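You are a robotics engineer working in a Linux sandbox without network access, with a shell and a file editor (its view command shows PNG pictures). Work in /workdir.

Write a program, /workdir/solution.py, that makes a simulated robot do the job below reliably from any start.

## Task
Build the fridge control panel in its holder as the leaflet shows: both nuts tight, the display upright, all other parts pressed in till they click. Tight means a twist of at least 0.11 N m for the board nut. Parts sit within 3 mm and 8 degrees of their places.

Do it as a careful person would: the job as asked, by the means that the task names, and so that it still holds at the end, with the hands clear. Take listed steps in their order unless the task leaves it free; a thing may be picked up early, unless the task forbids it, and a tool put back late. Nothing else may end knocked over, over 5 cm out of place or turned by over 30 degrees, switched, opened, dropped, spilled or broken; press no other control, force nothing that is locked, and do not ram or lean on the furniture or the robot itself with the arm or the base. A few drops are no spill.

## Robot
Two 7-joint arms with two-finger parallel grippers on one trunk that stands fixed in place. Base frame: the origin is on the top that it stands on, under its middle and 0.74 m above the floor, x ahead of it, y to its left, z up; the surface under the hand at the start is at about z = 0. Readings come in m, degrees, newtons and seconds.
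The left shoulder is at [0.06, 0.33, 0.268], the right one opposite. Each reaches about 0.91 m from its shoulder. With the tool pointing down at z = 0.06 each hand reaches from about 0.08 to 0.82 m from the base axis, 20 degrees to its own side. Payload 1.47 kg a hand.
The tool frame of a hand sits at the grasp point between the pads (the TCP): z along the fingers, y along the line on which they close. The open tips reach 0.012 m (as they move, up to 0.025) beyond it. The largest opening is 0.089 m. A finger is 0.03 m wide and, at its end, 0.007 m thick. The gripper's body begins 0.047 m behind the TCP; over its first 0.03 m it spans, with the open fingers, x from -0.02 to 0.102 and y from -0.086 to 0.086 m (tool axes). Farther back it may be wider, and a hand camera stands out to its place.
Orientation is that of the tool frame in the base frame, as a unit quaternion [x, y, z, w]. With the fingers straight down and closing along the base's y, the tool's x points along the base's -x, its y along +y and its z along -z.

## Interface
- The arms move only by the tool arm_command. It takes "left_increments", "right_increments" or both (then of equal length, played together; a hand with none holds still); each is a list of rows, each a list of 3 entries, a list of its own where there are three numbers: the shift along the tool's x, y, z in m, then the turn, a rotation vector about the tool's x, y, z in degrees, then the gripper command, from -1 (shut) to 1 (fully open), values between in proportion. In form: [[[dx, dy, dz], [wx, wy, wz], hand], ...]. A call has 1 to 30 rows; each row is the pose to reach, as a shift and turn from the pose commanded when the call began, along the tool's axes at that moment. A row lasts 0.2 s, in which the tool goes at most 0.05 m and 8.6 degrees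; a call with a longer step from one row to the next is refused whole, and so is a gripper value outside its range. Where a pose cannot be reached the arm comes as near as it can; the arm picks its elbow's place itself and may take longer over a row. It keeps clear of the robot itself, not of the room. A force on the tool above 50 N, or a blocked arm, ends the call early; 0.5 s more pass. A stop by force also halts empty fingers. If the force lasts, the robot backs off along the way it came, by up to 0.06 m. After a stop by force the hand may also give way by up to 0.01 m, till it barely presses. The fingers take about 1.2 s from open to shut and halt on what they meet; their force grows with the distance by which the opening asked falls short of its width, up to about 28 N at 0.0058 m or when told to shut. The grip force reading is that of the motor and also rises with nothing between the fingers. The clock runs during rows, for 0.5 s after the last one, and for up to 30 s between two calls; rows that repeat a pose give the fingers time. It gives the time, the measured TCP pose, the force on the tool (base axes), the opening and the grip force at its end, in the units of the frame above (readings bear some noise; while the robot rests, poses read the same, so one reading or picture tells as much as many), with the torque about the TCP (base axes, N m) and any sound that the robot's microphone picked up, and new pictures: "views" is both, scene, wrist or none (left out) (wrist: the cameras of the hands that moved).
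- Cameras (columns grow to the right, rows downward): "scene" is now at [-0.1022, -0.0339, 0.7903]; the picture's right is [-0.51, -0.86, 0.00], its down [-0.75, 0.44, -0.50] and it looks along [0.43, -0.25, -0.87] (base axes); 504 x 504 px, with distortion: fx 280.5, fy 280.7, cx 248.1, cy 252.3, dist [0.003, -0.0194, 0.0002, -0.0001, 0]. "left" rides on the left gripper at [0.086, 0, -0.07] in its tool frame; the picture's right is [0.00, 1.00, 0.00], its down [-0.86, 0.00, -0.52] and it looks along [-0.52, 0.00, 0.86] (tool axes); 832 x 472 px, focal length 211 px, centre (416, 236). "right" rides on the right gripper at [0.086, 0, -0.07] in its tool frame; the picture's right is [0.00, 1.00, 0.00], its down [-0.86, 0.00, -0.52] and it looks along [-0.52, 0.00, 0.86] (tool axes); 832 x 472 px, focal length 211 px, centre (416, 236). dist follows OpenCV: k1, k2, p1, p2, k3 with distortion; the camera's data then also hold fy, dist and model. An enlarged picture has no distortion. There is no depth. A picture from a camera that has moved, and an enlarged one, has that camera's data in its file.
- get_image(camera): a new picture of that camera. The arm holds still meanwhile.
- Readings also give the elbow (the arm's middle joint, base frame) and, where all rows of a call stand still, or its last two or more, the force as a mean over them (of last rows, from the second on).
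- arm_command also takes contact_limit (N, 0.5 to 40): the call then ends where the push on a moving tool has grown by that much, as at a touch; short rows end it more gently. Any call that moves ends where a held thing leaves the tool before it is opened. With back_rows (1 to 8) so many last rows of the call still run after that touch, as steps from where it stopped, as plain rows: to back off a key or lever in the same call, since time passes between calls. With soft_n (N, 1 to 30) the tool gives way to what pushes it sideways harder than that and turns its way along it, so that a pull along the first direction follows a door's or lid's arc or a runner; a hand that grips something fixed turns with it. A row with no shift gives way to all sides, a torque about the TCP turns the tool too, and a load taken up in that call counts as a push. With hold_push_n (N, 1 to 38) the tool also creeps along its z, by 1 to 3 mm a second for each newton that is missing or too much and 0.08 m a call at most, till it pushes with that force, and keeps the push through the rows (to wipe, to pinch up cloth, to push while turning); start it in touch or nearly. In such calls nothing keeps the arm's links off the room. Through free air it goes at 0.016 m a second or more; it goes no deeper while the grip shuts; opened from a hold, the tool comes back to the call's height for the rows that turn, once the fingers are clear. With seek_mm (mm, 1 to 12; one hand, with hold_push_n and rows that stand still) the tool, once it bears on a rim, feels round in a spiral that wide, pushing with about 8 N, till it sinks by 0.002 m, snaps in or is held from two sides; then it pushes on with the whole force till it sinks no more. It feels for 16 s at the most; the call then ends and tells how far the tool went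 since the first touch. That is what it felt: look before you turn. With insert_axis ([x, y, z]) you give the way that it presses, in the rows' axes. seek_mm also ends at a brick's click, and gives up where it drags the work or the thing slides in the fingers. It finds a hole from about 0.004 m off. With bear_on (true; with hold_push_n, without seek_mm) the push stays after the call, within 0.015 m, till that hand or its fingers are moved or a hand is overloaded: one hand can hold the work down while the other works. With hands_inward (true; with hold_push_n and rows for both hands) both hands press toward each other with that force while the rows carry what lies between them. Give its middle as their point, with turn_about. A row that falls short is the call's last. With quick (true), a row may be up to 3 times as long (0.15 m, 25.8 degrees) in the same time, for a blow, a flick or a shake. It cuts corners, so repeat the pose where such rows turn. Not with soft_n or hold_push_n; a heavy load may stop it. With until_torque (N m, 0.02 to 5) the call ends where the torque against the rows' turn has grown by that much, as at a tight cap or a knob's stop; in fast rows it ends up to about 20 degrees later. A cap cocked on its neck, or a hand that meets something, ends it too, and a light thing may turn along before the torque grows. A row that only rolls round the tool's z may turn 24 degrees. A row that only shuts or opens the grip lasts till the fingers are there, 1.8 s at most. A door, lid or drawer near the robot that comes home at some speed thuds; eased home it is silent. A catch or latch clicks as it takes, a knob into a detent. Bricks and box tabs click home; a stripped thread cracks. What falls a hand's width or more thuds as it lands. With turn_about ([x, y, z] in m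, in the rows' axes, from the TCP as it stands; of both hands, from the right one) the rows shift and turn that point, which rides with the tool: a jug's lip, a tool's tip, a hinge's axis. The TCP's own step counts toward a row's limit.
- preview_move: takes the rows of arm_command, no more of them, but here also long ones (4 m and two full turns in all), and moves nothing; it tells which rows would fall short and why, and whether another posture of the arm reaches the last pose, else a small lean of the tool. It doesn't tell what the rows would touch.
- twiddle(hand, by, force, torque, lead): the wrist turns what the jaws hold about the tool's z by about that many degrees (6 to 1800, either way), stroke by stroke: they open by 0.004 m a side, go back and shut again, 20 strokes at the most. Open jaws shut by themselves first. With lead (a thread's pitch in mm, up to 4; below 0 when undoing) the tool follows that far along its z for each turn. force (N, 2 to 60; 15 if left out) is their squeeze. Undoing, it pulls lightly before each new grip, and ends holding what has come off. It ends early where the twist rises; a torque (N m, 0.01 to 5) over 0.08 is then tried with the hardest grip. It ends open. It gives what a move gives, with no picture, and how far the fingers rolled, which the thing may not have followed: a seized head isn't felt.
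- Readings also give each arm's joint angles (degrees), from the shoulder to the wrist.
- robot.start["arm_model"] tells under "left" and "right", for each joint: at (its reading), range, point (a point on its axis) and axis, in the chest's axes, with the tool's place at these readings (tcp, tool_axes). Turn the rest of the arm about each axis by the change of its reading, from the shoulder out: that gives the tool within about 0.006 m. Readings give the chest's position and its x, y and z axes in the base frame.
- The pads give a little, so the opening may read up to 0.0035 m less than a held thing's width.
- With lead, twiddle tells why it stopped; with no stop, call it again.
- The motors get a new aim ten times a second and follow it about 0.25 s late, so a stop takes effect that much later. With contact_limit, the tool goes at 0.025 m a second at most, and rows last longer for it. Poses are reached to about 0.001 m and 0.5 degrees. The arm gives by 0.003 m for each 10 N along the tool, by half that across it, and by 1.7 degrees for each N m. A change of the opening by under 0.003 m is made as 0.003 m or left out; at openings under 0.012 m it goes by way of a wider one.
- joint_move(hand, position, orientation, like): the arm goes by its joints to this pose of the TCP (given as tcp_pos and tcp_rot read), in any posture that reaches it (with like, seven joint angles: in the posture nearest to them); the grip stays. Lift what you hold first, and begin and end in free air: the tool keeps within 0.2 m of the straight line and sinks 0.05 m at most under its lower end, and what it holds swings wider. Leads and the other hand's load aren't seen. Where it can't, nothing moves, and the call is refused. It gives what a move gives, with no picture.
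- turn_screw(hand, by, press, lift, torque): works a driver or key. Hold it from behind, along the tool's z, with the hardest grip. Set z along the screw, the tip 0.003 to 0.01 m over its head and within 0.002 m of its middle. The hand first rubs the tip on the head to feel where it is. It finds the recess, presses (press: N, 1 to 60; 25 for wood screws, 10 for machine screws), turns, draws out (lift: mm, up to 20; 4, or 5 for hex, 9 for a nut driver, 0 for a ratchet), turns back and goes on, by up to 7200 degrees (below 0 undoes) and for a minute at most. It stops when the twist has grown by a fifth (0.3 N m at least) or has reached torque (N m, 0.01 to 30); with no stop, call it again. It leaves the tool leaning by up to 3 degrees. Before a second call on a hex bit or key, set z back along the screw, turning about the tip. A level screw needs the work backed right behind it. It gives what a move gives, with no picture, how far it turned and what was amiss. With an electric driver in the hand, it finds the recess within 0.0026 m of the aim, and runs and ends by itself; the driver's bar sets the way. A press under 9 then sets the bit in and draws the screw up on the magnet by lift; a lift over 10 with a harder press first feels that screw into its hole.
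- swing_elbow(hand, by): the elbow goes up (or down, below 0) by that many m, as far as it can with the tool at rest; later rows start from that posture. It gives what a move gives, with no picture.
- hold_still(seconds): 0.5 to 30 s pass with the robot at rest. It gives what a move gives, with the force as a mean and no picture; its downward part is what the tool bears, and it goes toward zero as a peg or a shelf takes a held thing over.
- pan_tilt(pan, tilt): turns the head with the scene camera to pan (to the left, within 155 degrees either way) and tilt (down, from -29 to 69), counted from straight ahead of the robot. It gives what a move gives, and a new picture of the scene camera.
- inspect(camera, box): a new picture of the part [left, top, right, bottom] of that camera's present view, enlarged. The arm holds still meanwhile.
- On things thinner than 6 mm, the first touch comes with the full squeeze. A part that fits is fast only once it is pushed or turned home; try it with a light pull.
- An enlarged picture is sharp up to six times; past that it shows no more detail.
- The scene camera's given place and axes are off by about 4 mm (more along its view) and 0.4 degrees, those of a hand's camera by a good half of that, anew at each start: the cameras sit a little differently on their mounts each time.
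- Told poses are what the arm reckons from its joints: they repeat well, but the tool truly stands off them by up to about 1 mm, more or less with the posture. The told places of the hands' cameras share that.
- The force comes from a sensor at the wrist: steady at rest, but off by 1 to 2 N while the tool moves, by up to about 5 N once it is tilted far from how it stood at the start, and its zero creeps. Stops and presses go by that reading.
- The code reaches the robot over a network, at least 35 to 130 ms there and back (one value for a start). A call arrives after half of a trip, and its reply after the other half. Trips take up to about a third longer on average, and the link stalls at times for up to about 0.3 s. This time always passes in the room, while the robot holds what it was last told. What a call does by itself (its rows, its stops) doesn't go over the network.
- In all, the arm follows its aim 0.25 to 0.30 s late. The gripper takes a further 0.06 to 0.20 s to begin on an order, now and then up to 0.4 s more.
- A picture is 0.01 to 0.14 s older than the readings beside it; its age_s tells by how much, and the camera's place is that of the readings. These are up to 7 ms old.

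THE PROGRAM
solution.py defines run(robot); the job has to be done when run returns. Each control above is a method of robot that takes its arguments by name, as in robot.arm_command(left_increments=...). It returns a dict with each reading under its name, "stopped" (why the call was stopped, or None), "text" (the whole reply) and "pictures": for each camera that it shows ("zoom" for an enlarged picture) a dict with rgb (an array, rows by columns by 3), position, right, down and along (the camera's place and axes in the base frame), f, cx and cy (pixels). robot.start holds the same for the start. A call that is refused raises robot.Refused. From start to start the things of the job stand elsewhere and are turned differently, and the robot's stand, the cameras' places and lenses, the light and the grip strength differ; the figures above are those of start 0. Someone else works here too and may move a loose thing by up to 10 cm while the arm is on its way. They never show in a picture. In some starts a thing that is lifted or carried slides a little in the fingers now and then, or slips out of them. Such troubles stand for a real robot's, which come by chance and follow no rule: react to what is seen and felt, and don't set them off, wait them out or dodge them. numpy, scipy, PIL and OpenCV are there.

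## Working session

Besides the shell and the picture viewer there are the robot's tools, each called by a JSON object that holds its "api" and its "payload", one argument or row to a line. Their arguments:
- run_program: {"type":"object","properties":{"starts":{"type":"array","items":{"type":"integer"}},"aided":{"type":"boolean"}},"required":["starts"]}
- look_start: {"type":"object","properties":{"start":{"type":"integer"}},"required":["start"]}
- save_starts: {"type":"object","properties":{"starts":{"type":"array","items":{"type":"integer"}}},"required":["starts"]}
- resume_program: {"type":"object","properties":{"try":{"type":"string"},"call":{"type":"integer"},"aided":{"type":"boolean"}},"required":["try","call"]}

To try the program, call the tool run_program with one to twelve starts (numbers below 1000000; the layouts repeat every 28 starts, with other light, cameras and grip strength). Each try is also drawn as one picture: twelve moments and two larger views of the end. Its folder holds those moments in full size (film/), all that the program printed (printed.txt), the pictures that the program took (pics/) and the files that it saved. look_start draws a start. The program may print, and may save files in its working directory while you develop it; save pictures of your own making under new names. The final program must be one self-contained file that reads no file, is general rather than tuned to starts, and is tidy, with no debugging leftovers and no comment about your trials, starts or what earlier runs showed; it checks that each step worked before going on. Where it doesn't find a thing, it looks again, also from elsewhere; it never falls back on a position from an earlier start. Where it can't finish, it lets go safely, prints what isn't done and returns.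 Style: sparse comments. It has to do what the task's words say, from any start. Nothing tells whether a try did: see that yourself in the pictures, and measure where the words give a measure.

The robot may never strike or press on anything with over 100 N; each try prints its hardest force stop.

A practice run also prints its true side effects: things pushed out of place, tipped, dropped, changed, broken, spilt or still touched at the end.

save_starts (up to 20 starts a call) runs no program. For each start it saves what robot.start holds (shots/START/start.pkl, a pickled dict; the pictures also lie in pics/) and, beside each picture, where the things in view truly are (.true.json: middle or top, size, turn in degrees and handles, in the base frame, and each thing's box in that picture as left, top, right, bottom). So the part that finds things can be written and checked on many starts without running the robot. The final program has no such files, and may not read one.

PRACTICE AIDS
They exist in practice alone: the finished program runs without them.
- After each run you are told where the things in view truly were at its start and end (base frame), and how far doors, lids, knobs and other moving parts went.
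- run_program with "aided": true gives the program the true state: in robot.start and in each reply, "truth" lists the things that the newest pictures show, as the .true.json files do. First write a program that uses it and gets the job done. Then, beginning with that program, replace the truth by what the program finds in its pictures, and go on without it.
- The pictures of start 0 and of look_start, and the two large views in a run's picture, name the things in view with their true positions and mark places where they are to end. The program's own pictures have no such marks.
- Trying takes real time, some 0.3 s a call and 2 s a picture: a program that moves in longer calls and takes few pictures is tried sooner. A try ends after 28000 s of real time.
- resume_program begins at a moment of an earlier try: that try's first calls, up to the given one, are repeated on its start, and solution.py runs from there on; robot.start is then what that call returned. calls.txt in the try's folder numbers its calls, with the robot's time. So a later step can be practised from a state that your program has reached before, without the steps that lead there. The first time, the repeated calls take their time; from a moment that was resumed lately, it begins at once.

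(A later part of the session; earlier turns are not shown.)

{"api": "run_program", "payload": {
  "starts": [98,108,110,91,101,87,117,122,123,127,134,135],
  "aided": true
}}

```text
start 98: the program ran to its end; ended at 1478 s after 910 calls; force stops 0; side effects: none; picture: runs/031_start98/film.png
truly, at the start (base frame, m): circuit board middle [0.191, -0.132, 0.025], turned -101.0 degrees; board nut middle [0.083, -0.152, 0.006], turned -117.0 degrees; board nut middle [0.149, -0.226, 0.006], turned 35.0 degrees; fuse middle [0.366, 0.055, 0.015], turned -92.0 degrees; relay middle [0.41, -0.263, 0.009], turned 117.0 degrees; buzzer middle [0.324, -0.389, 0.009], turned 78.0 degrees; number display middle [0.376, -0.417, 0.009], turned -71.0 degrees; panel cover middle [0.48, -0.154, 0.017], turned -86.0 degrees; orange key cap middle [0.19, -0.413, 0.008], turned 109.0 degrees; blue key cap middle [0.093, -0.26, 0.008], turned -104.0 degrees; green key cap middle [0.41, -0.199, 0.008], turned 146.0 degrees; leaflet middle [0.636, -0.1, 0.133], turned -91.0 degrees; panel back plate middle [0.315, -0.165, 0.026], turned -90.0 degrees; fuse rest middle [0.367, 0.055, 0.007], turned -92.0 degrees; board rest middle [0.226, -0.169, 0.006], turned -91.0 degrees; dishcloth middle [0.391, 0.224, 0.016], its own corners [[0.37, 0.206, 0.001], [0.388, 0.119, 0.009], [0.335, 0.232, 0.035], [0.481, 0.317, 0.001]], 32% lying open
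truly, at the end (base frame, m): circuit board middle [0.317, -0.165, 0.039], turned -90.0 degrees; fuse middle [0.317, -0.067, 0.038], turned -90.0 degrees; relay middle [0.317, -0.103, 0.038], turned 90.0 degrees; buzzer middle [0.317, -0.133, 0.038], turned 107.0 degrees; number display middle [0.317, -0.177, 0.038], turned -90.0 degrees; panel cover middle [0.316, -0.164, 0.035], turned -90.0 degrees; orange key cap middle [0.317, -0.217, 0.054], turned 154.0 degrees; blue key cap middle [0.317, -0.243, 0.054], turned 149.0 degrees; green key cap middle [0.317, -0.269, 0.054], turned 99.0 degrees; scouring block middle [0.265, 0.346, 0.039], turned 0.0 degrees; mist bottle middle [0.265, 0.417, 0.056], turned -90.0 degrees; dishcloth middle [0.391, 0.224, 0.016], its own corners [[0.37, 0.206, 0.001], [0.388, 0.119, 0.009], [0.335, 0.232, 0.035], [0.481, 0.317, 0.001]], 32% lying open; drip cup middle [0.265, 0.488, 0.022], turned -90.0 degrees; teal cleaning caddy middle [0.425, 0.477, 0.023], turned -90.0 degrees
The panel is built.

start 108: the program ran to its end; ended at 1273 s after 782 calls; force stops 0; side effects: none; picture: runs/031_start108/film.png
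truly, at the start (base frame, m): circuit board middle [0.12, -0.109, 0.015], turned 178.0 degrees; board nut middle [0.305, 0.064, 0.006], turned -24.0 degrees; board nut middle [0.268, -0.387, 0.006], turned 116.0 degrees; fuse middle [0.398, -0.044, 0.015], turned -104.0 degrees; buzzer middle [0.398, -0.209, 0.009], turned -25.0 degrees; number display middle [0.382, -0.428, 0.009], turned -41.0 degrees; panel cover middle [0.475, -0.096, 0.017], turned -93.0 degrees; orange key cap middle [0.196, -0.355, 0.008], turned -126.0 degrees; blue key cap middle [0.128, -0.403, 0.008], turned 9.0 degrees; green key cap middle [0.222, -0.409, 0.008], turned 28.0 degrees; fuse rest middle [0.399, -0.044, 0.007], turned -104.0 degrees; leaflet middle [0.641, -0.146, 0.133], turned -93.0 degrees; panel back plate middle [0.315, -0.165, 0.026], turned -90.0 degrees; board rest middle [0.221, -0.136, 0.006], turned -88.0 degrees; dishcloth middle [0.391, 0.224, 0.016], its own corners [[0.37, 0.205, 0.001], [0.388, 0.119, 0.009], [0.335, 0.232, 0.035], [0.481, 0.317, 0.001]], 32% lying open
truly, at the end (base frame, m): circuit board middle [0.316, -0.166, 0.039], turned -90.0 degrees; board nut middle [0.316, -0.027, 0.034], turned -39.0 degrees; board nut middle [0.316, -0.303, 0.034], turned 125.0 degrees; fuse middle [0.316, -0.067, 0.038], turned -90.0 degrees; buzzer middle [0.316, -0.134, 0.038], turned -17.0 degrees; number display middle [0.316, -0.178, 0.038], turned -90.0 degrees; panel cover middle [0.316, -0.165, 0.035], turned -90.0 degrees; orange key cap middle [0.316, -0.218, 0.054], turned -80.0 degrees; blue key cap middle [0.316, -0.244, 0.054], turned 98.0 degrees; green key cap middle [0.316, -0.27, 0.054], turned 88.0 degrees; scouring block middle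 [0.265, 0.346, 0.039], turned 0.0 degrees; mist bottle middle [0.265, 0.417, 0.056], turned -90.0 degrees; dishcloth middle [0.391, 0.224, 0.016], its own corners [[0.37, 0.205, 0.001], [0.388, 0.119, 0.009], [0.335, 0.232, 0.035], [0.481, 0.317, 0.001]], 32% lying open; drip cup middle [0.265, 0.488, 0.022], turned -90.0 degrees; teal cleaning caddy middle [0.425, 0.477, 0.023], turned -90.0 degrees
The panel is built.

start 110: the program ran to its end; ended at 1214 s after 798 calls; force stops 0; side effects: none; picture: runs/031_start110/film.png
truly, at the start (base frame, m): circuit board middle [0.168, -0.304, 0.02], turned 85.0 degrees; board nut middle [0.187, -0.014, 0.006], turned -84.0 degrees; board nut middle [0.088, -0.18, 0.006], turned 2.0 degrees; fuse middle [0.478, 0.007, 0.015], turned -81.0 degrees; relay middle [0.388, 0.062, 0.009], turned 13.0 degrees; buzzer middle [0.409, -0.197, 0.009], turned 41.0 degrees; number display middle [0.318, -0.426, 0.009], turned 37.0 degrees; panel cover middle [0.477, -0.209, 0.017], turned -90.0 degrees; orange key cap middle [0.357, -0.373, 0.008], turned 16.0 degrees; blue key cap middle [0.384, -0.311, 0.008], turned -93.0 degrees; green key cap middle [0.393, -0.065, 0.008], turned 156.0 degrees; fuse rest middle [0.479, 0.007, 0.007], turned -81.0 degrees; leaflet middle [0.625, -0.184, 0.133], turned -91.0 degrees; panel back plate middle [0.315, -0.165, 0.026], turned -90.0 degrees; board rest middle [0.213, -0.157, 0.006], turned -92.0 degrees; dishcloth middle [0.391, 0.224, 0.016], its own corners [[0.37, 0.206, 0.001], [0.388, 0.119, 0.009], [0.335, 0.232, 0.035], [0.481, 0.317, 0.001]], 32% lying open
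truly, at the end (base frame, m): circuit board middle [0.317, -0.164, 0.039], turned -90.0 degrees; fuse middle [0.317, -0.066, 0.038], turned -90.0 degrees; relay middle [0.317, -0.102, 0.038], turned 0.0 degrees; buzzer middle [0.317, -0.132, 0.038], turned 41.0 degrees; number display middle [0.317, -0.176, 0.038], turned -90.0 degrees; panel cover middle [0.315, -0.164, 0.035], turned -90.0 degrees; orange key cap middle [0.317, -0.216, 0.054], turned 30.0 degrees; blue key cap middle [0.317, -0.242, 0.054], turned -3.0 degrees; green key cap middle [0.316, -0.268, 0.054], turned 126.0 degrees; scouring block middle [0.265, 0.346, 0.039], turned 0.0 degrees; mist bottle middle [0.265, 0.417, 0.056], turned -90.0 degrees; dishcloth middle [0.391, 0.224, 0.016], its own corners [[0.37, 0.206, 0.001], [0.388, 0.119, 0.009], [0.335, 0.232, 0.035], [0.481, 0.317, 0.001]], 32% lying open; drip cup middle [0.265, 0.488, 0.022], turned -90.0 degrees; teal cleaning caddy middle [0.425, 0.477, 0.023], turned -90.0 degrees
The panel is built.

start 91: the program ran to its end; ended at 1258 s after 763 calls; force stops 0; side effects: none; picture: runs/031_start91/film.png
truly, at the start (base frame, m): circuit board middle [0.159, -0.28, 0.025], turned 86.0 degrees; board nut middle [0.101, -0.182, 0.006], turned -75.0 degrees; board nut middle [0.332, -0.246, 0.006], turned -145.0 degrees; fuse middle [0.387, -0.054, 0.015], turned -87.0 degrees; relay middle [0.439, -0.066, 0.009], turned -47.0 degrees; buzzer middle [0.247, 0.054, 0.009], turned -78.0 degrees; number display middle [0.208, -0.478, 0.009], turned 154.0 degrees; panel cover middle [0.391, -0.26, 0.017], turned -90.0 degrees; orange key cap middle [0.304, -0.44, 0.008], turned 144.0 degrees; blue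 key cap middle [0.409, -0.466, 0.008], turned -63.0 degrees; green key cap middle [0.273, -0.488, 0.008], turned 43.0 degrees; fuse rest middle [0.388, -0.054, 0.007], turned -87.0 degrees; panel back plate middle [0.265, -0.215, 0.026], turned -90.0 degrees; leaflet middle [0.579, -0.252, 0.133], turned -92.0 degrees; dishcloth middle [0.341, 0.174, 0.016], its own corners [[0.32, 0.155, 0.001], [0.338, 0.069, 0.009], [0.285, 0.182, 0.035], [0.431, 0.267, 0.001]], 32% lying open; board rest middle [0.175, -0.189, 0.006], turned -87.0 degrees
truly, at the end (base frame, m): circuit board middle [0.266, -0.215, 0.039], turned -90.0 degrees; board nut middle [0.266, -0.076, 0.034], turned -58.0 degrees; fuse middle [0.266, -0.116, 0.038], turned -90.0 degrees; relay middle [0.266, -0.153, 0.038], turned -90.0 degrees; buzzer middle [0.266, -0.183, 0.038], turned -138.0 degrees; number display middle [0.266, -0.227, 0.038], turned -90.0 degrees; panel cover middle [0.266, -0.214, 0.035], turned -90.0 degrees; orange key cap middle [0.266, -0.267, 0.054], turned -155.0 degrees; blue key cap middle [0.266, -0.293, 0.054], turned -122.0 degrees; green key cap middle [0.266, -0.319, 0.054], turned 88.0 degrees; mist bottle middle [0.215, 0.367, 0.056], turned -90.0 degrees; scouring block middle [0.215, 0.296, 0.039], turned 0.0 degrees; teal cleaning caddy middle [0.375, 0.427, 0.023], turned -90.0 degrees; leaflet middle [0.594, 0.402, 0.133], turned -90.0 degrees; dishcloth middle [0.341, 0.174, 0.016], its own corners [[0.32, 0.155, 0.001], [0.338, 0.069, 0.009], [0.285, 0.182, 0.035], [0.431, 0.267, 0.001]], 32% lying open; drip cup middle [0.215, 0.438, 0.022], turned -90.0 degrees
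The panel is built.

start 101: the program ran to its end; ended at 1552 s after 944 calls; force stops 0; side effects: none; picture: runs/031_start101/film.png
truly, at the start (base frame, m): circuit board middle [0.215, -0.117, 0.025], turned -93.0 degrees; board nut middle [0.251, 0.119, 0.006], turned -163.0 degrees; board nut middle [0.205, -0.299, 0.006], turned -80.0 degrees; fuse middle [0.39, 0.044, 0.015], turned -91.0 degrees; relay middle [0.379, -0.072, 0.009], turned 118.0 degrees; buzzer middle [0.155, 0.081, 0.009], turned 110.0 degrees; number display middle [0.096, -0.229, 0.009], turned 66.0 degrees; panel cover middle [0.472, -0.136, 0.017], turned 88.0 degrees; orange key cap middle [0.241, -0.459, 0.008], turned 72.0 degrees; blue key cap middle [0.457, -0.406, 0.008], turned -37.0 degrees; green key cap middle [0.381, -0.473, 0.008], turned 67.0 degrees; fuse rest middle [0.391, 0.044, 0.007], turned -91.0 degrees; leaflet middle [0.631, -0.194, 0.133], turned -89.0 degrees; panel back plate middle [0.315, -0.165, 0.026], turned -90.0 degrees; dishcloth middle [0.391, 0.224, 0.016], its own corners [[0.37, 0.205, 0.001], [0.388, 0.119, 0.009], [0.335, 0.232, 0.035], [0.481, 0.317, 0.001]], 32% lying open; board rest middle [0.215, -0.117, 0.006], turned -93.0 degrees
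truly, at the end (base frame, m): circuit board middle [0.315, -0.164, 0.039], turned -90.0 degrees; fuse middle [0.315, -0.066, 0.038], turned -90.0 degrees; relay middle [0.315, -0.102, 0.038], turned 90.0 degrees; number display middle [0.315, -0.176, 0.038], turned -90.0 degrees; panel cover middle [0.316, -0.164, 0.035], turned -90.0 degrees; orange key cap middle [0.315, -0.216, 0.054], turned 133.0 degrees; blue key cap middle [0.315, -0.242, 0.054], turned 7.0 degrees; green key cap middle [0.315, -0.268, 0.054], turned 44.0 degrees; scouring block middle [0.265, 0.346, 0.039], turned 0.0 degrees; mist bottle middle [0.265, 0.417, 0.056], turned -90.0 degrees; dishcloth middle [0.391, 0.224, 0.016], its own corners [[0.37, 0.205, 0.001], [0.388, 0.119, 0.009], [0.335, 0.232, 0.035], [0.481, 0.317, 0.001]], 32% lying open; drip cup middle [0.265, 0.488, 0.022], turned -90.0 degrees; teal cleaning caddy middle [0.425, 0.477, 0.023], turned -90.0 degrees
The panel is built.

start 87: the program ran to its end; ended at 1307 s after 794 calls; force stops 0; side effects: none; picture: runs/031_start87/film.png
truly, at the start (base frame, m): circuit board middle [0.22, -0.165, 0.025], turned -90.0 degrees; board nut middle [0.169, -0.318, 0.006], turned 63.0 degrees; board nut middle [0.272, -0.478, 0.006], turned 170.0 degrees; fuse middle [0.426, -0.024, 0.015], turned -92.0 degrees; relay middle [0.217, 0.05, 0.009], turned -63.0 degrees; buzzer middle [0.303, 0.063, 0.009], turned -151.0 degrees; number display middle [0.154, -0.162, 0.009], turned -7.0 degrees; panel cover middle [0.448, -0.239, 0.017], turned -92.0 degrees; orange key cap middle [0.158, -0.274, 0.008], turned 90.0 degrees; blue key cap middle [0.569, -0.403, 0.008], turned -104.0 degrees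; green key cap middle [0.124, -0.119, 0.008], turned -1.0 degrees; panel back plate middle [0.315, -0.165, 0.026], turned -90.0 degrees; board rest middle [0.22, -0.165, 0.006], turned -90.0 degrees; fuse rest middle [0.426, -0.024, 0.007], turned -92.0 degrees; leaflet middle [0.653, -0.157, 0.133], turned -90.0 degrees; dishcloth middle [0.391, 0.224, 0.016], its own corners [[0.37, 0.206, 0.001], [0.388, 0.119, 0.009], [0.335, 0.232, 0.035], [0.481, 0.317, 0.001]], 32% lying open
truly, at the end (base frame, m): circuit board middle [0.317, -0.164, 0.039], turned -90.0 degrees; board nut middle [0.316, -0.302, 0.034], turned -19.0 degrees; board nut middle [0.316, -0.026, 0.034], turned 167.0 degrees; fuse middle [0.317, -0.066, 0.038], turned -90.0 degrees; relay middle [0.317, -0.102, 0.038], turned -90.0 degrees; buzzer middle [0.317, -0.132, 0.038], turned 165.0 degrees; number display middle [0.317, -0.176, 0.038], turned -90.0 degrees; panel cover middle [0.316, -0.164, 0.035], turned -90.0 degrees; orange key cap middle [0.317, -0.216, 0.054], turned 30.0 degrees; blue key cap middle [0.317, -0.242, 0.054], turned -104.0 degrees; green key cap middle [0.317, -0.268, 0.054], turned -91.0 degrees; scouring block middle [0.265, 0.346, 0.039], turned 0.0 degrees; mist bottle middle [0.265, 0.417, 0.056], turned -90.0 degrees; dishcloth middle [0.391, 0.224, 0.016], its own corners [[0.37, 0.206, 0.001], [0.388, 0.119, 0.009], [0.335, 0.232, 0.035], [0.481, 0.317, 0.001]], 32% lying open; drip cup middle [0.265, 0.488, 0.022], turned -90.0 degrees; teal cleaning caddy middle [0.425, 0.477, 0.023], turned -90.0 degrees
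The panel is built.

start 117: the program ran to its end; ended at 1300 s after 788 calls; force stops 0; side effects: none; picture: runs/031_start117/film.png
truly, at the start (base frame, m): circuit board middle [0.207, -0.074, 0.021], turned -76.0 degrees; board nut middle [0.318, 0.028, 0.006], turned 154.0 degrees; board nut middle [0.421, -0.434, 0.006], turned 134.0 degrees; fuse middle [0.392, -0.107, 0.015], turned -90.0 degrees; relay middle [0.171, -0.42, 0.009], turned 158.0 degrees; buzzer middle [0.411, -0.277, 0.009], turned -154.0 degrees; number display middle [0.338, -0.539, 0.009], turned 143.0 degrees; panel cover middle [0.478, -0.235, 0.017], turned -94.0 degrees; orange key cap middle [0.194, -0.462, 0.008], turned 171.0 degrees; blue key cap middle [0.38, -0.45, 0.008], turned -54.0 degrees; green key cap middle [0.234, -0.421, 0.008], turned 70.0 degrees; fuse rest middle [0.393, -0.107, 0.007], turned -90.0 degrees; dishcloth middle [0.391, 0.124, 0.016], its own corners [[0.37, 0.106, 0.001], [0.388, 0.019, 0.009], [0.335, 0.132, 0.035], [0.481, 0.217, 0.001]], 32% lying open; leaflet middle [0.649, -0.14, 0.133], turned -90.0 degrees; panel back plate middle [0.315, -0.265, 0.026], turned -90.0 degrees; board rest middle [0.205, -0.256, 0.006], turned -103.0 degrees
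truly, at the end (base frame, m): circuit board middle [0.316, -0.265, 0.039], turned -90.0 degrees; board nut middle [0.316, -0.127, 0.034], turned 123.0 degrees; board nut middle [0.316, -0.403, 0.034], turned 111.0 degrees; fuse middle [0.316, -0.167, 0.038], turned -90.0 degrees; buzzer middle [0.316, -0.233, 0.038], turned 146.0 degrees; number display middle [0.316, -0.277, 0.038], turned -90.0 degrees; panel cover middle [0.316, -0.265, 0.035], turned -90.0 degrees; orange key cap middle [0.317, -0.317, 0.054], turned -99.0 degrees; blue key cap middle [0.317, -0.343, 0.054], turned -85.0 degrees; green key cap middle [0.317, -0.369, 0.054], turned 70.0 degrees; mist bottle middle [0.265, 0.317, 0.056], turned -90.0 degrees; scouring block middle [0.265, 0.246, 0.039], turned 0.0 degrees; drip cup middle [0.265, 0.388, 0.022], turned -90.0 degrees; teal cleaning caddy middle [0.425, 0.377, 0.023], turned -90.0 degrees; handle divider middle [0.41, 0.555, 0.069], turned -90.0 degrees; scrubbing brush middle [0.265, 0.53, 0.039], turned -90.0 degrees
The panel is built.

start 122: the program ran to its end; ended at 1291 s after 829 calls; force stops 0; side effects: none; picture: runs/031_start122/film.png
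truly, at the start (base frame, m): circuit board middle [0.222, -0.183, 0.025], turned -91.0 degrees; board nut middle [0.219, 0.035, 0.006], turned -59.0 degrees; board nut middle [0.395, -0.176, 0.006], turned -177.0 degrees; fuse middle [0.384, 0.042, 0.015], turned -87.0 degrees; relay middle [0.479, -0.43, 0.009], turned -24.0 degrees; buzzer middle [0.303, -0.431, 0.009], turned -26.0 degrees; panel cover middle [0.471, -0.161, 0.017], turned -87.0 degrees; orange key cap middle [0.386, -0.366, 0.008], turned 155.0 degrees; blue key cap middle [0.185, -0.389, 0.008], turned -91.0 degrees; green key cap middle [0.388, -0.229, 0.008], turned -20.0 degrees; panel back plate middle [0.315, -0.165, 0.026], turned -90.0 degrees; board rest middle [0.222, -0.183, 0.006], turned -91.0 degrees; fuse rest middle [0.385, 0.042, 0.007], turned -87.0 degrees; leaflet middle [0.638, -0.23, 0.133], turned -87.0 degrees; dishcloth middle [0.391, 0.224, 0.016], its own corners [[0.37, 0.206, 0.001], [0.388, 0.119, 0.009], [0.335, 0.232, 0.035], [0.481, 0.317, 0.001]], 32% lying open
truly, at the end (base frame, m): circuit board middle [0.317, -0.165, 0.039], turned -90.0 degrees; board nut middle [0.316, -0.302, 0.034], turned 88.0 degrees; fuse middle [0.317, -0.067, 0.038], turned -90.0 degrees; relay middle [0.317, -0.103, 0.038], turned 0.0 degrees; buzzer middle [0.317, -0.133, 0.038], turned 62.0 degrees; number display middle [0.317, -0.177, 0.038], turned -90.0 degrees; panel cover middle [0.316, -0.164, 0.035], turned -90.0 degrees; orange key cap middle [0.317, -0.217, 0.054], turned 170.0 degrees; blue key cap middle [0.317, -0.243, 0.054], turned 29.0 degrees; green key cap middle [0.317, -0.269, 0.054], turned -110.0 degrees; scouring block middle [0.265, 0.346, 0.039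], turned 0.0 degrees; mist bottle middle [0.265, 0.417, 0.056], turned -90.0 degrees; dishcloth middle [0.391, 0.224, 0.016], its own corners [[0.37, 0.206, 0.001], [0.388, 0.119, 0.009], [0.335, 0.232, 0.035], [0.481, 0.317, 0.001]], 32% lying open; drip cup middle [0.265, 0.488, 0.022], turned -90.0 degrees; teal cleaning caddy middle [0.425, 0.477, 0.023], turned -90.0 degrees
The panel is built.

start 123: the program ran to its end; ended at 1437 s after 897 calls; force stops 0; side effects: none; picture: runs/031_start123/film.png
truly, at the start (base frame, m): circuit board middle [0.216, -0.139, 0.025], turned 79.0 degrees; board nut middle [0.415, -0.089, 0.006], turned -146.0 degrees; board nut middle [0.234, -0.354, 0.006], turned -8.0 degrees; fuse middle [0.409, 0.044, 0.015], turned -85.0 degrees; relay middle [0.071, -0.123, 0.009], turned -96.0 degrees; buzzer middle [0.502, 0.036, 0.009], turned 11.0 degrees; number display middle [0.402, -0.194, 0.009], turned 109.0 degrees; panel cover middle [0.48, -0.165, 0.017], turned -90.0 degrees; orange key cap middle [0.377, -0.348, 0.008], turned -179.0 degrees; blue key cap middle [0.173, -0.334, 0.008], turned -164.0 degrees; green key cap middle [0.415, -0.14, 0.008], turned -25.0 degrees; panel back plate middle [0.315, -0.165, 0.026], turned -90.0 degrees; fuse rest middle [0.41, 0.044, 0.007], turned -85.0 degrees; leaflet middle [0.631, -0.172, 0.133], turned -90.0 degrees; board rest middle [0.223, -0.118, 0.006], turned -89.0 degrees; dishcloth middle [0.391, 0.224, 0.016], its own corners [[0.37, 0.206, 0.001], [0.388, 0.119, 0.009], [0.335, 0.232, 0.035], [0.481, 0.317, 0.001]], 32% lying open
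truly, at the end (base frame, m): circuit board middle [0.317, -0.165, 0.039], turned -90.0 degrees; board nut middle [0.316, -0.302, 0.034], turned 165.0 degrees; board nut middle [0.316, -0.026, 0.034], turned 79.0 degrees; fuse middle [0.317, -0.067, 0.038], turned -90.0 degrees; buzzer middle [0.317, -0.133, 0.038], turned -34.0 degrees; number display middle [0.317, -0.177, 0.038], turned -90.0 degrees; panel cover middle [0.316, -0.164, 0.035], turned -90.0 degrees; orange key cap middle [0.317, -0.217, 0.054], turned 151.0 degrees; blue key cap middle [0.317, -0.243, 0.054], turned -45.0 degrees; green key cap middle [0.317, -0.269, 0.054], turned -69.0 degrees; scouring block middle [0.265, 0.346, 0.039], turned 0.0 degrees; mist bottle middle [0.265, 0.417, 0.056], turned -90.0 degrees; dishcloth middle [0.391, 0.224, 0.016], its own corners [[0.37, 0.206, 0.001], [0.388, 0.119, 0.009], [0.335, 0.232, 0.035], [0.481, 0.317, 0.001]], 32% lying open; drip cup middle [0.265, 0.488, 0.022], turned -90.0 degrees; teal cleaning caddy middle [0.425, 0.477, 0.023], turned -90.0 degrees
The panel is built.

start 127: the program ran to its end; ended at 1177 s after 721 calls; force stops 0; side effects: none; picture: runs/031_start127/film.png
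truly, at the start (base frame, m): circuit board middle [0.191, -0.226, 0.021], turned 91.0 degrees; board nut middle [0.103, -0.178, 0.006], turned 2.0 degrees; board nut middle [0.207, -0.666, 0.006], turned -115.0 degrees; fuse middle [0.387, -0.197, 0.015], turned -91.0 degrees; relay middle [0.317, -0.078, 0.009], turned 88.0 degrees; buzzer middle [0.391, -0.503, 0.009], turned 56.0 degrees; number display middle [0.478, -0.153, 0.009], turned 33.0 degrees; panel cover middle [0.48, -0.365, 0.017], turned -90.0 degrees; orange key cap middle [0.396, -0.296, 0.008], turned -130.0 degrees; green key cap middle [0.427, -0.377, 0.008], turned -133.0 degrees; panel back plate middle [0.315, -0.365, 0.026], turned -90.0 degrees; dishcloth middle [0.391, 0.024, 0.016], its own corners [[0.37, 0.006, 0.001], [0.388, -0.081, 0.009], [0.335, 0.032, 0.035], [0.481, 0.117, 0.001]], 32% lying open; board rest middle [0.218, -0.417, 0.006], turned -89.0 degrees; fuse rest middle [0.387, -0.197, 0.007], turned -91.0 degrees; leaflet middle [0.633, -0.335, 0.133], turned -93.0 degrees; scouring block middle [0.265, 0.146, 0.039], turned 0.0 degrees
truly, at the end (base frame, m): circuit board middle [0.316, -0.365, 0.039], turned -90.0 degrees; fuse middle [0.316, -0.267, 0.038], turned -90.0 degrees; relay middle [0.316, -0.303, 0.038], turned 90.0 degrees; buzzer middle [0.316, -0.333, 0.038], turned 26.0 degrees; number display middle [0.316, -0.377, 0.038], turned -90.0 degrees; panel cover middle [0.316, -0.364, 0.035], turned -90.0 degrees; orange key cap middle [0.315, -0.417, 0.054], turned -175.0 degrees; blue key cap middle [0.315, -0.443, 0.054], turned 98.0 degrees; green key cap middle [0.315, -0.469, 0.054], turned -148.0 degrees; handle divider middle [0.41, 0.455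, 0.069], turned -90.0 degrees; mist bottle middle [0.265, 0.217, 0.056], turned -90.0 degrees; scrubbing brush middle [0.265, 0.43, 0.039], turned -90.0 degrees; drip cup middle [0.265, 0.288, 0.022], turned -90.0 degrees; teal cleaning caddy middle [0.425, 0.277, 0.023], turned -90.0 degrees; scouring block middle [0.265, 0.146, 0.039], turned 0.0 degrees; slotted stand middle [0.41, 0.455, 0.013], turned -90.0 degrees
The panel is built.

start 134: the program ran to its end; ended at 1247 s after 752 calls; force stops 0; side effects: none; picture: runs/031_start134/film.png
truly, at the start (base frame, m): circuit board middle [0.2, -0.126, 0.025], turned -92.0 degrees; board nut middle [0.274, 0.086, 0.006], turned 123.0 degrees; board nut middle [0.113, -0.226, 0.006], turned -19.0 degrees; fuse middle [0.36, 0.062, 0.015], turned -84.0 degrees; relay middle [0.231, 0.162, 0.009], turned 110.0 degrees; buzzer middle [0.138, -0.124, 0.009], turned 148.0 degrees; number display middle [0.204, -0.335, 0.009], turned 106.0 degrees; panel cover middle [0.482, -0.201, 0.017], turned -92.0 degrees; orange key cap middle [0.319, -0.392, 0.008], turned -27.0 degrees; blue key cap middle [0.416, -0.072, 0.008], turned 121.0 degrees; green key cap middle [0.271, -0.374, 0.008], turned -161.0 degrees; leaflet middle [0.641, -0.095, 0.133], turned -88.0 degrees; fuse rest middle [0.361, 0.062, 0.007], turned -84.0 degrees; panel back plate middle [0.315, -0.165, 0.026], turned -90.0 degrees; dishcloth middle [0.391, 0.224, 0.016], its own corners [[0.37, 0.205, 0.001], [0.388, 0.119, 0.009], [0.335, 0.232, 0.035], [0.481, 0.317, 0.001]], 32% lying open; board rest middle [0.2, -0.126, 0.006], turned -92.0 degrees
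truly, at the end (base frame, m): circuit board middle [0.317, -0.165, 0.039], turned -90.0 degrees; board nut middle [0.316, -0.028, 0.034], turned 73.0 degrees; fuse middle [0.317, -0.067, 0.038], turned -90.0 degrees; number display middle [0.317, -0.177, 0.038], turned -90.0 degrees; panel cover middle [0.316, -0.166, 0.035], turned -90.0 degrees; orange key cap middle [0.317, -0.217, 0.054], turned 4.0 degrees; blue key cap middle [0.317, -0.243, 0.054], turned 91.0 degrees; green key cap middle [0.317, -0.269, 0.054], turned -146.0 degrees; scouring block middle [0.265, 0.346, 0.039], turned 0.0 degrees; mist bottle middle [0.265, 0.417, 0.056], turned -90.0 degrees; dishcloth middle [0.391, 0.224, 0.016], its own corners [[0.37, 0.205, 0.001], [0.388, 0.119, 0.009], [0.335, 0.232, 0.035], [0.481, 0.317, 0.001]], 32% lying open; drip cup middle [0.265, 0.488, 0.022], turned -90.0 degrees; teal cleaning caddy middle [0.425, 0.477, 0.023], turned -90.0 degrees
The panel is built.

start 135: the program ran to its end; ended at 1544 s after 996 calls; force stops 0; side effects: none; picture: runs/031_start135/film.png
truly, at the start (base frame, m): circuit board middle [0.234, -0.181, 0.025], turned -90.0 degrees; board nut middle [0.103, -0.047, 0.006], turned -96.0 degrees; board nut middle [0.307, -0.425, 0.006], turned 19.0 degrees; fuse middle [0.324, 0.064, 0.015], turned -105.0 degrees; relay middle [0.223, 0.0, 0.009], turned 2.0 degrees; buzzer middle [0.201, 0.104, 0.009], turned -23.0 degrees; number display middle [0.406, -0.271, 0.009], turned -118.0 degrees; panel cover middle [0.487, -0.1, 0.017], turned -92.0 degrees; orange key cap middle [0.248, -0.418, 0.008], turned -149.0 degrees; blue key cap middle [0.179, -0.361, 0.008], turned 15.0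 degrees; green key cap middle [0.09, -0.223, 0.008], turned 122.0 degrees; leaflet middle [0.648, -0.109, 0.133], turned -93.0 degrees; panel back plate middle [0.315, -0.165, 0.026], turned -90.0 degrees; fuse rest middle [0.325, 0.064, 0.007], turned -105.0 degrees; board rest middle [0.234, -0.181, 0.006], turned -90.0 degrees; dishcloth middle [0.391, 0.224, 0.016], its own corners [[0.37, 0.206, 0.001], [0.388, 0.119, 0.009], [0.335, 0.232, 0.035], [0.481, 0.317, 0.001]], 32% lying open
truly, at the end (base frame, m): circuit board middle [0.317, -0.165, 0.039], turned -90.0 degrees; board nut middle [0.316, -0.302, 0.034], turned 72.0 degrees; fuse middle [0.317, -0.066, 0.038], turned -90.0 degrees; number display middle [0.317, -0.177, 0.038], turned -90.0 degrees; panel cover middle [0.316, -0.164, 0.035], turned -90.0 degrees; orange key cap middle [0.317, -0.217, 0.054], turned -73.0 degrees; blue key cap middle [0.317, -0.243, 0.054], turned 64.0 degrees; green key cap middle [0.317, -0.269, 0.054], turned -27.0 degrees; scouring block middle [0.265, 0.346, 0.039], turned 0.0 degrees; mist bottle middle [0.265, 0.417, 0.056], turned -90.0 degrees; dishcloth middle [0.391, 0.224, 0.016], its own corners [[0.37, 0.206, 0.001], [0.388, 0.119, 0.009], [0.335, 0.232, 0.035], [0.481, 0.317, 0.001]], 32% lying open; drip cup middle [0.265, 0.488, 0.022], turned -90.0 degrees; teal cleaning caddy middle [0.425, 0.477, 0.023], turned -90.0 degrees
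The panel is built.
```

```bash
cd /workdir; cp solution.py /tmp/good_031.py; mkdir -p keep/031 && cp -r src keep/031/; for d in runs/031_start*; do echo "== $d"; grep -E "Trying again|RAISE|REFUSED|TEXT|STOP" $d/trace.txt | cut -c1-170 | head -14; done
```

```text
== runs/031_start101
  73 t116 REFUSED joint_move was refused: it found no way there; nothing moved
  75 t117 REFUSED joint_move was refused: it found no way there; nothing moved
  78 t120 REFUSED joint_move was refused: it found no way there; nothing moved
  81 t122 REFUSED joint_move was refused: it found no way there; nothing moved
  83 t124 REFUSED joint_move was refused: it found no way there; nothing moved
  85 t126 REFUSED joint_move was refused: it found no way there; nothing moved
  87 t127 REFUSED joint_move was refused: it found no way there; nothing moved
  90 t131 REFUSED joint_move was refused: it found no way there; nothing moved
  92 t132 REFUSED joint_move was refused: it found no way there; nothing moved
  94 t134 REFUSED joint_move was refused: it found no way there; nothing moved
  96 t135 REFUSED joint_move was refused: it found no way there; nothing moved
  98 t137 REFUSED joint_move was refused: it found no way there; nothing moved
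 267 t457 RAISE take Trouble the nut is not where it was seen
Trying again: the nut is not where it was seen.
== runs/031_start108
== runs/031_start110
 279 t442 RAISE take Trouble the nut is not where it was seen
Trying again: the nut is not where it was seen.
 754 t1165 RAISE fit Trouble the green cap sits askew
Trying again: the green cap sits askew.
== runs/031_start117
 476 t854 REFUSED joint_move was refused: it found no way there; nothing moved
 478 t856 REFUSED joint_move was refused: it found no way there; nothing moved
 480 t857 REFUSED joint_move was refused: it found no way there; nothing moved
 482 t859 REFUSED joint_move was refused: it found no way there; nothing moved
 484 t860 REFUSED joint_move was refused: it found no way there; nothing moved
 486 t862 REFUSED joint_move was refused: it found no way there; nothing moved
 583 t1012 RAISE take Trouble the cover is not where it was seen
Trying again: the cover is not where it was seen.
== runs/031_start122
 415 t712 RAISE fit Trouble the fuse is out of reach
Trying again: the fuse is out of reach.
 431 t733 RAISE fit Trouble the fuse is out of reach
Trying again: the fuse is out of reach.
 636 t1030 STOP arm_command stopped in row 5 (right hand): the held thing left the tool; the commanded pose is now the measured one
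 636 t1030 RAISE take Trouble the cover is not in the fingers
Trying again: the cover is not in the fingers.
== runs/031_start123
 532 t925 RAISE take Trouble the display is not where it was seen
Trying again: the display is not where it was seen.
 723 t1217 RAISE fit Misfit the blue cap does not go into its place
Trying again: the blue cap does not go into its place.
 836 t1355 RAISE fit Misfit the green cap does not go into its place
Trying again: the green cap does not go into its place.
== runs/031_start127
== runs/031_start134
 581 t1011 REFUSED joint_move was refused: it found no way there; nothing moved
== runs/031_start135
 450 t764 RAISE take Trouble the buzzer is not where it was seen
Trying again: the buzzer is not where it was seen.
 580 t937 STOP arm_command stopped in row 6 (right hand): the held thing left the tool; the commanded pose is now the measured one
 580 t937 RAISE take Trouble the cover is not in the fingers
Trying again: the cover is not in the fingers.
 615 t1017 RAISE take Trouble the cover is not where it was seen
Trying again: the cover is not where it was seen.
 830 t1304 RAISE fit Misfit the blue cap does not go into its place
Trying again: the blue cap does not go into its place.
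 900 t1388 RAISE fit Misfit the blue cap does not go into its place
Trying again: the blue cap does not go into its place.
== runs/031_start87
  88 t152 RAISE take Trouble the nut is not where it was seen
Trying again: the nut is not where it was seen.
== runs/031_start91
  55 t92 RAISE fit Trouble the board is not in the fingers
Trying again: the board is not in the fingers.
== runs/031_start98
  84 t140 RAISE take Trouble the nut is not where it was seen
Trying again: the nut is not where it was seen.
 104 t184 STOP arm_command stopped in row 1 (right hand): the held thing left the tool; the commanded pose is now the measured one
 106 t186 RAISE put_down Trouble the nut is not in the fingers
Trying again: the nut is not in the fingers.
 116 t199 RAISE take Trouble the nut is not where it was seen
Trying again: the nut is not where it was seen.
 124 t208 RAISE take Trouble the nut is not where it was seen
Trying again: the nut is not where it was seen.
 165 t304 RAISE search Trouble the nut is nowhere to be seen
Trying again: the nut is nowhere to be seen.
 870 t1432 RAISE fit Trouble the green cap sits askew
Trying again: the green cap sits askew.
```

View /workdir/runs/031_start98/film.png

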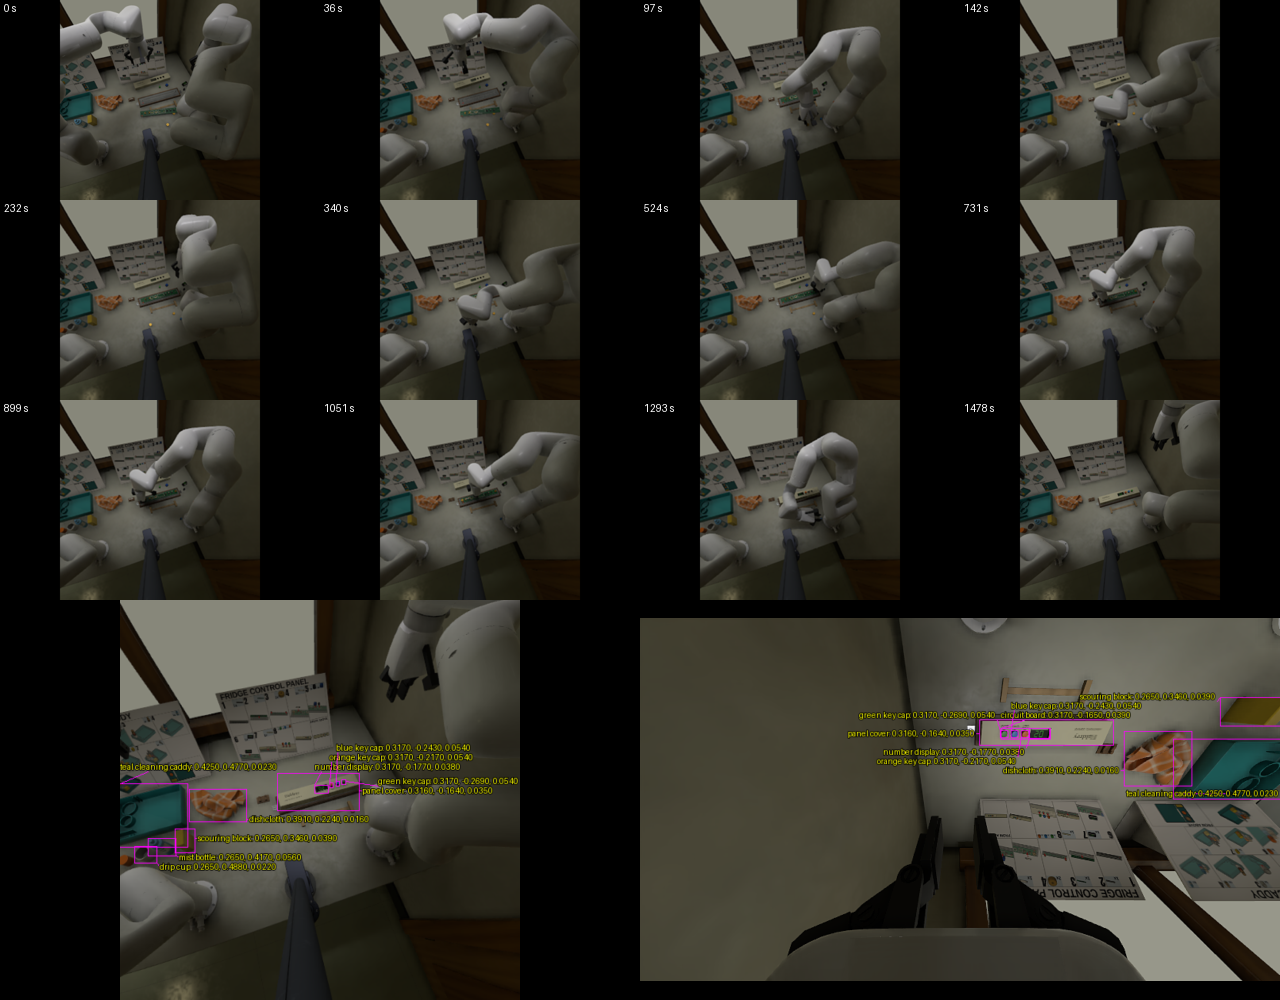

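```bash
cd /workdir && cat dev/tr.sh dev/around.sh; bash dev/tr.sh 031_start123 680 897 | cut -c1-190
```

```text
#!/bin/bash
# tr.sh run from to [width]
awk -v a=$2 -v b=$3 '$1>=a && $1<=b' /workdir/runs/$1/trace.txt | grep -v "fit aim\|stroke\|fell_home False\|near z\|measure_hold\|put_down $" | sed -E 's/ TRUE err/ e/; s/ tilt0.0//; s/ +/ /g; s/ m0.60//; s/ t[0-9]+ / /; s/([0-9])\.[0-9]*([] ])/\1\2/g; s/ s0 / /; s/RAISE [a-z_]+ [A-Za-z]+ the/R/; s/is not where it was seen/gone/; s/ q\[.*//; s/ F\[.*//; s/ z\[.*//; s/ yaw-?[0-9]+//; s/\[ /[/g; s/ n[0-9]+ d\[[^]]*\]//' | cut -c1-${4:-100} | tr '\n' ';' | fold -w 4000; echo
#!/bin/bash
# around.sh run pattern before after [nth]
n=$(grep -n "$2" /workdir/runs/$1/trace.txt | sed -n "${5:-1}p" | cut -d: -f1); sed -n "$((n-$3)),$((n+$4))p" /workdir/runs/$1/trace.txt | sed -E 's/ +/ /g; s/ r\[-?0\. -?0\. -?0\.\]//; s/ TRUE err/ e/; s/ m0.60//; s/ tilt0.0//; s/ t[0-9]+ / /; s/fit (measure_)?//; s/\[ /[/g' | cut -c1-150
 681 take == blue cap right g0,0,13 o14 lean0; 683 fit measure_base cover r[0 0 0] e[-0 0 0 ] tilt0; 685 fit measure_base cover r[0 0 -0] e[-1 1 0 ] tilt0; 688 sink 5 of 11; 693 fit measure_
```

```bash
cd /workdir && bash dev/around.sh 031_start123 "blue cap does not go" 36 45
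```

```text
 639 aim pin/plate s0.84 n24 d[1. 1. 0.] 
 642 measure_hold orange cap s0.86 hold[-0.3 -0.1 33.3] e[-0.7 0.3 -0.4] yaw0.0 tilt1 z[0.056, 0.072]
 642 base cover s0.84 n88 d[0.9 -0.2 0. ] r[0. 0. 0.1] e[-0.7 0.4 0. ] yaw0.2 tilt0 z[0.018, 0.052]
 648 sink 1.3 of 11 F[-0.1 -0.2 1.2]
 649 HEARD snap
 650 push True ((9, 16),)
 653 refine orange cap s0.76 n66 d[0.7 -1.1 0. ] e[-0.8 0.3 0. ] yaw0.0 tilt0 z[0.046, 0.062]
 656 best sight blue cap s0.94 n66 d[1.7 0. 0. ] e[0.7 -0.6 0. ] yaw0.0 tilt0 z[0.0, 0.016]
 661 sink 0.4 of 18 F[1.2 0.1 0.3]
 664 take == blue cap right g0,0,13 o14.8 lean20 q[-18. -42. 18. 170. 11. 71. -11.]
 671 sink 16.1 of 26 F[0.4 -0.5 0.7]
 673 put_down 
 677 best sight blue cap s0.94 n66 d[0.7 -0.3 0. ] e[0.7 0.7 -0. ] yaw0.0 tilt0 z[0.0, 0.016]
 679 sink -0.0 of 18 F[0.5 -0.2 0.2]
 681 take == blue cap right g0,0,13 o14.8 lean0 q[-39. -32. 25. 165. 18. 45. -76.]
 683 measure_hold blue cap s0.91 hold[-1.7 0. 35.2] e[-0.1 0.2 -1.3] yaw0.0 tilt0 z[0.074, 0.09]
 683 base cover s0.98 n89 d[-0.2 -0.1 0. ] e[-0.8 0.6 0. ] yaw0.2 tilt0 z[0.018, 0.052]
 683 aim pin/plate s0.88 n24 d[0.2 1. 0. ] 
 685 measure_hold blue cap s0.85 hold[-1.6 0. 35.1] e[-0.4 -0.3 -1.2] yaw0.0 tilt0 z[0.057, 0.073]
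 685 base cover s0.85 n75 d[-0.4 -0.4 0. ] r[0. 0. -0.] e[-1.2 1. 0. ] yaw0.2 tilt0 z[0.018, 0.052]
 688 sink 5.8 of 11 F[0.7 0.1 0.1]
 693 measure_hold blue cap s0.85 hold[-1.3 0. 34.8] e[-0. -0.2 -1.2] yaw0.0 tilt0 z[0.058, 0.074]
 693 base cover s0.90 n75 d[0.3 0.3 0. ] r[0. 0. -0.] e[-1. 0.7 0. ] yaw0.2 tilt0 z[0.018, 0.052]
 696 sink 6.1 of 11 F[0.1 -0.2 0.5]
 699 measure_hold blue cap s0.83 hold[-1.6 -0. 35.2] e[-0.2 -0.3 -0.9] yaw0.0 tilt0 z[0.057, 0.073]
 699 base cover s0.95 n75 d[-0.1 -0.2 0. ] e[-1.1 0.8 -0. ] yaw0.2 tilt0 z[0.018, 0.052]
 703 sink 5.4 of 11 F[0.5 0.1 0.7]
 706 measure_hold blue cap s0.85 hold[-1.4 -0. 34.9] e[-0.6 0.1 -0.5] yaw0.0 tilt0 z[0.057, 0.073]
 706 base cover s0.94 n75 d[-0.1 -0.1 0. ] e[-1.2 0.8 -0. ] yaw0.2 tilt0 z[0.018, 0.052]
 709 sink 6.8 of 11 F[0.4 0.2 0.5]
 712 measure_hold blue cap s0.85 hold[-1.5 0. 35.1] e[-0.2 -0.3 -0.8] yaw0.0 tilt0 z[0.056, 0.073]
 712 base cover s0.85 n77 d[0.1 0.4 0. ] r[0. 0. -0.1] e[-0.8 0.7 -0. ] yaw0.1 tilt0 z[0.018, 0.052]
 716 sink 5.6 of 11 F[0.4 0. 0.6]
 719 measure_hold blue cap s0.85 hold[-1.5 0. 35. ] e[-0.2 -0.1 -0.9] yaw0.0 tilt0 z[0.057, 0.073]
 719 base cover s0.88 n75 d[-0.1 0. 0. ] e[-0.8 0.8 -0. ] yaw0.1 tilt0 z[0.018, 0.052]
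 722 sink 6.5 of 11 F[1. -0.9 0.3]
 723 RAISE Misfit the blue cap does not go into its place
Trying again: the blue cap does not go into its place.
 731 sink 14.6 of 26 F[0.4 -0.1 0.2]
 733 put_down 
 736 best sight blue cap s0.94 n66 d[-0.1 0. 0. ] e[-1.1 1. 0. ] yaw0.0 tilt0 z[0.0, 0.016]
 738 sink 0.1 of 18 F[0.7 0.1 0.2]
 740 take == blue cap right g0,0,13 o14.4 lean0 q[-12. -13. 23. 152. 8. 41. -101.]
 742 measure_hold blue cap s0.94 hold[-0.7 0. 34.5] e[-0.5 -0.7 -1.7] yaw0.0 tilt0 z[0.074, 0.09]
 742 base cover s0.98 n89 d[0.3 0.1 0. ] r[0. 0. 0.1] e[-0.7 0.5 -0. ] yaw0.2 tilt0 z[0.018, 0.052]
 742 aim pin/plate s0.87 n24 d[0.2 1. 0. ] 
 744 measure_hold blue cap s0.89 hold[-0.4 0. 34.3] e[-0.7 -0.1 -1. ] yaw0.0 tilt1 z[0.058, 0.074]
 744 base cover s0.95 n74 d[-0.2 -0.4 0. ] e[-1.1 0.7 0. ] yaw0.3 tilt0 z[0.018, 0.052]
 750 sink 6.1 of 11 F[0.6 -0.1 0.5]
 755 measure_hold blue cap s0.89 hold[-0.4 0. 34.2] e[-0. 0.1 -1.2] yaw0.0 tilt0 z[0.057, 0.073]
 755 base cover s0.93 n76 d[-0. 0. 0.] r[0. 0. -0.] e[-1.1 0.7 0. ] yaw0.2 tilt0 z[0.018, 0.052]
 761 sink 4.9 of 11 F[0.3 0. 0.7]
 765 measure_hold blue cap s0.86 hold[-0.7 0. 34.6] e[-0.6 -0.2 -1.5] yaw0.0 tilt1 z[0.057, 0.073]
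 765 base cover s0.88 n76 d[-0.2 0.3 0. ] r[0. 0. -0.] e[-0.8 0.9 0. ] yaw0.2 tilt0 z[0.018, 0.052]
 771 sink 3.3 of 11 F[0.6 0.2 0.1]
 772 HEARD snap
 773 push True ((9, 16),)
 776 refine blue cap s0.70 n66 d[1.2 -1.1 0. ] e[-0.4 0.8 0. ] yaw0.0 tilt0 z[0.046, 0.062]
 780 best sight green cap s0.83 n66 d[0.3 -0.7 0. ] e[0.3 -0.5 0. ] yaw0.0 tilt0 z[0.0, 0.016]
 782 sink 0.4 of 18 F[0.6 0.4 0.4]
 784 take == green cap right g0,0,13 o14.8 lean0 q[12. -2. 16. 140. 1. 41. 72.]
 787 measure_hold green cap s0.73 hold[-1.6 0. 34.4] e[-1. -0.4 -0.9] yaw0.0 tilt0 z[0.074, 0.09]
 787 base cover s0.90 n80 d[2.5 -0.5 0. ] r[0. 0. -0.1] e[-1.2 -1.6 -0. ] yaw0.1 tilt0 z[0.018, 0.052]
 787 aim pin/plate s0.84 n24 d[1.8 1.1 0. ] 
 791 measure_hold green cap s0.70 hold[-1. -0. 33.8] e[-0. -1.3 -0.2] yaw0.0 tilt0 z[0.057, 0.073]
 791 base cover s0.75 n47 d[0.2 0. 0. ] e[-1.2 -1.8 -0. ] yaw0.1 tilt0 z[0.018, 0.052]
 795 sink 5.9 of 11 F[0.5 0.2 0.2]
 798 measure_hold green cap s0.72 hold[-0.9 -0. 33.7] e[-0.7 -1.4 -0.3] yaw0.0 tilt0 z[0.057, 0.073]
 798 base cover s0.74 n49 d[-0. 0. 0.] e[-1.2 -1.8 -0. ] yaw0.1 tilt0 z[0.018, 0.052]
 802 sink 5.4 of 11 F[0.3 0.3 0.7]
 805 measure_hold green cap s0.77 hold[-1.1 0. 34. ] e[-0.7 -0.6 -0.5] yaw0.0 tilt0 z[0.056, 0.072]
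 805 base cover s0.69 n47 d[-0.2 -0.3 0. ] e[-1.4 -1.6 -0. ] yaw0.1 tilt0 z[0.018, 0.052]
 808 sink 6.2 of 11 F[0.4 0.6 0.4]
 811 measure_hold green cap s0.73 hold[-1.1 -0. 33.9] e[-0.5 -0.5 -0.7] yaw0.0 tilt1 z[0.057, 0.073]
 811 base cover s0.73 n47 d[0.2 0.2 0. ] r[0. 0. -0.] e[-1.3 -1.8 -0. ] yaw0.1 tilt0 z[0.018, 0.052]
 817 sink 6.0 of 11 F[0.4 0.4 0.4]
 820 measure_hold green cap s0.69 hold[-1.2 -0.1 34.1] e[-0. -1. -0.9] yaw0.0 tilt0 z[0.057, 0.073]
 820 base cover s0.59 n47 d[0.7 -1.1 0. ] e[-2.4 -2.6 -0. ] yaw0.1 tilt0 z[0.018, 0.052]
 825 sink 5.1 of 11 F[0.6 0.5 0. ]
 831 measure_hold green cap s0.71 hold[-0.9 -0.1 33.6] e[-0.6 -0.3 -0.4] yaw0.0 tilt1 z[0.057, 0.073]
 831 base cover s0.57 n47 d[-0.8 1. 0. ] r[0. 0. -0.] e[-1.4 -1.8 -0. ] yaw0.1 tilt0 z[0.018, 0.052]
 835 sink 5.9 of 11 F[0.3 0. 0.2]
```

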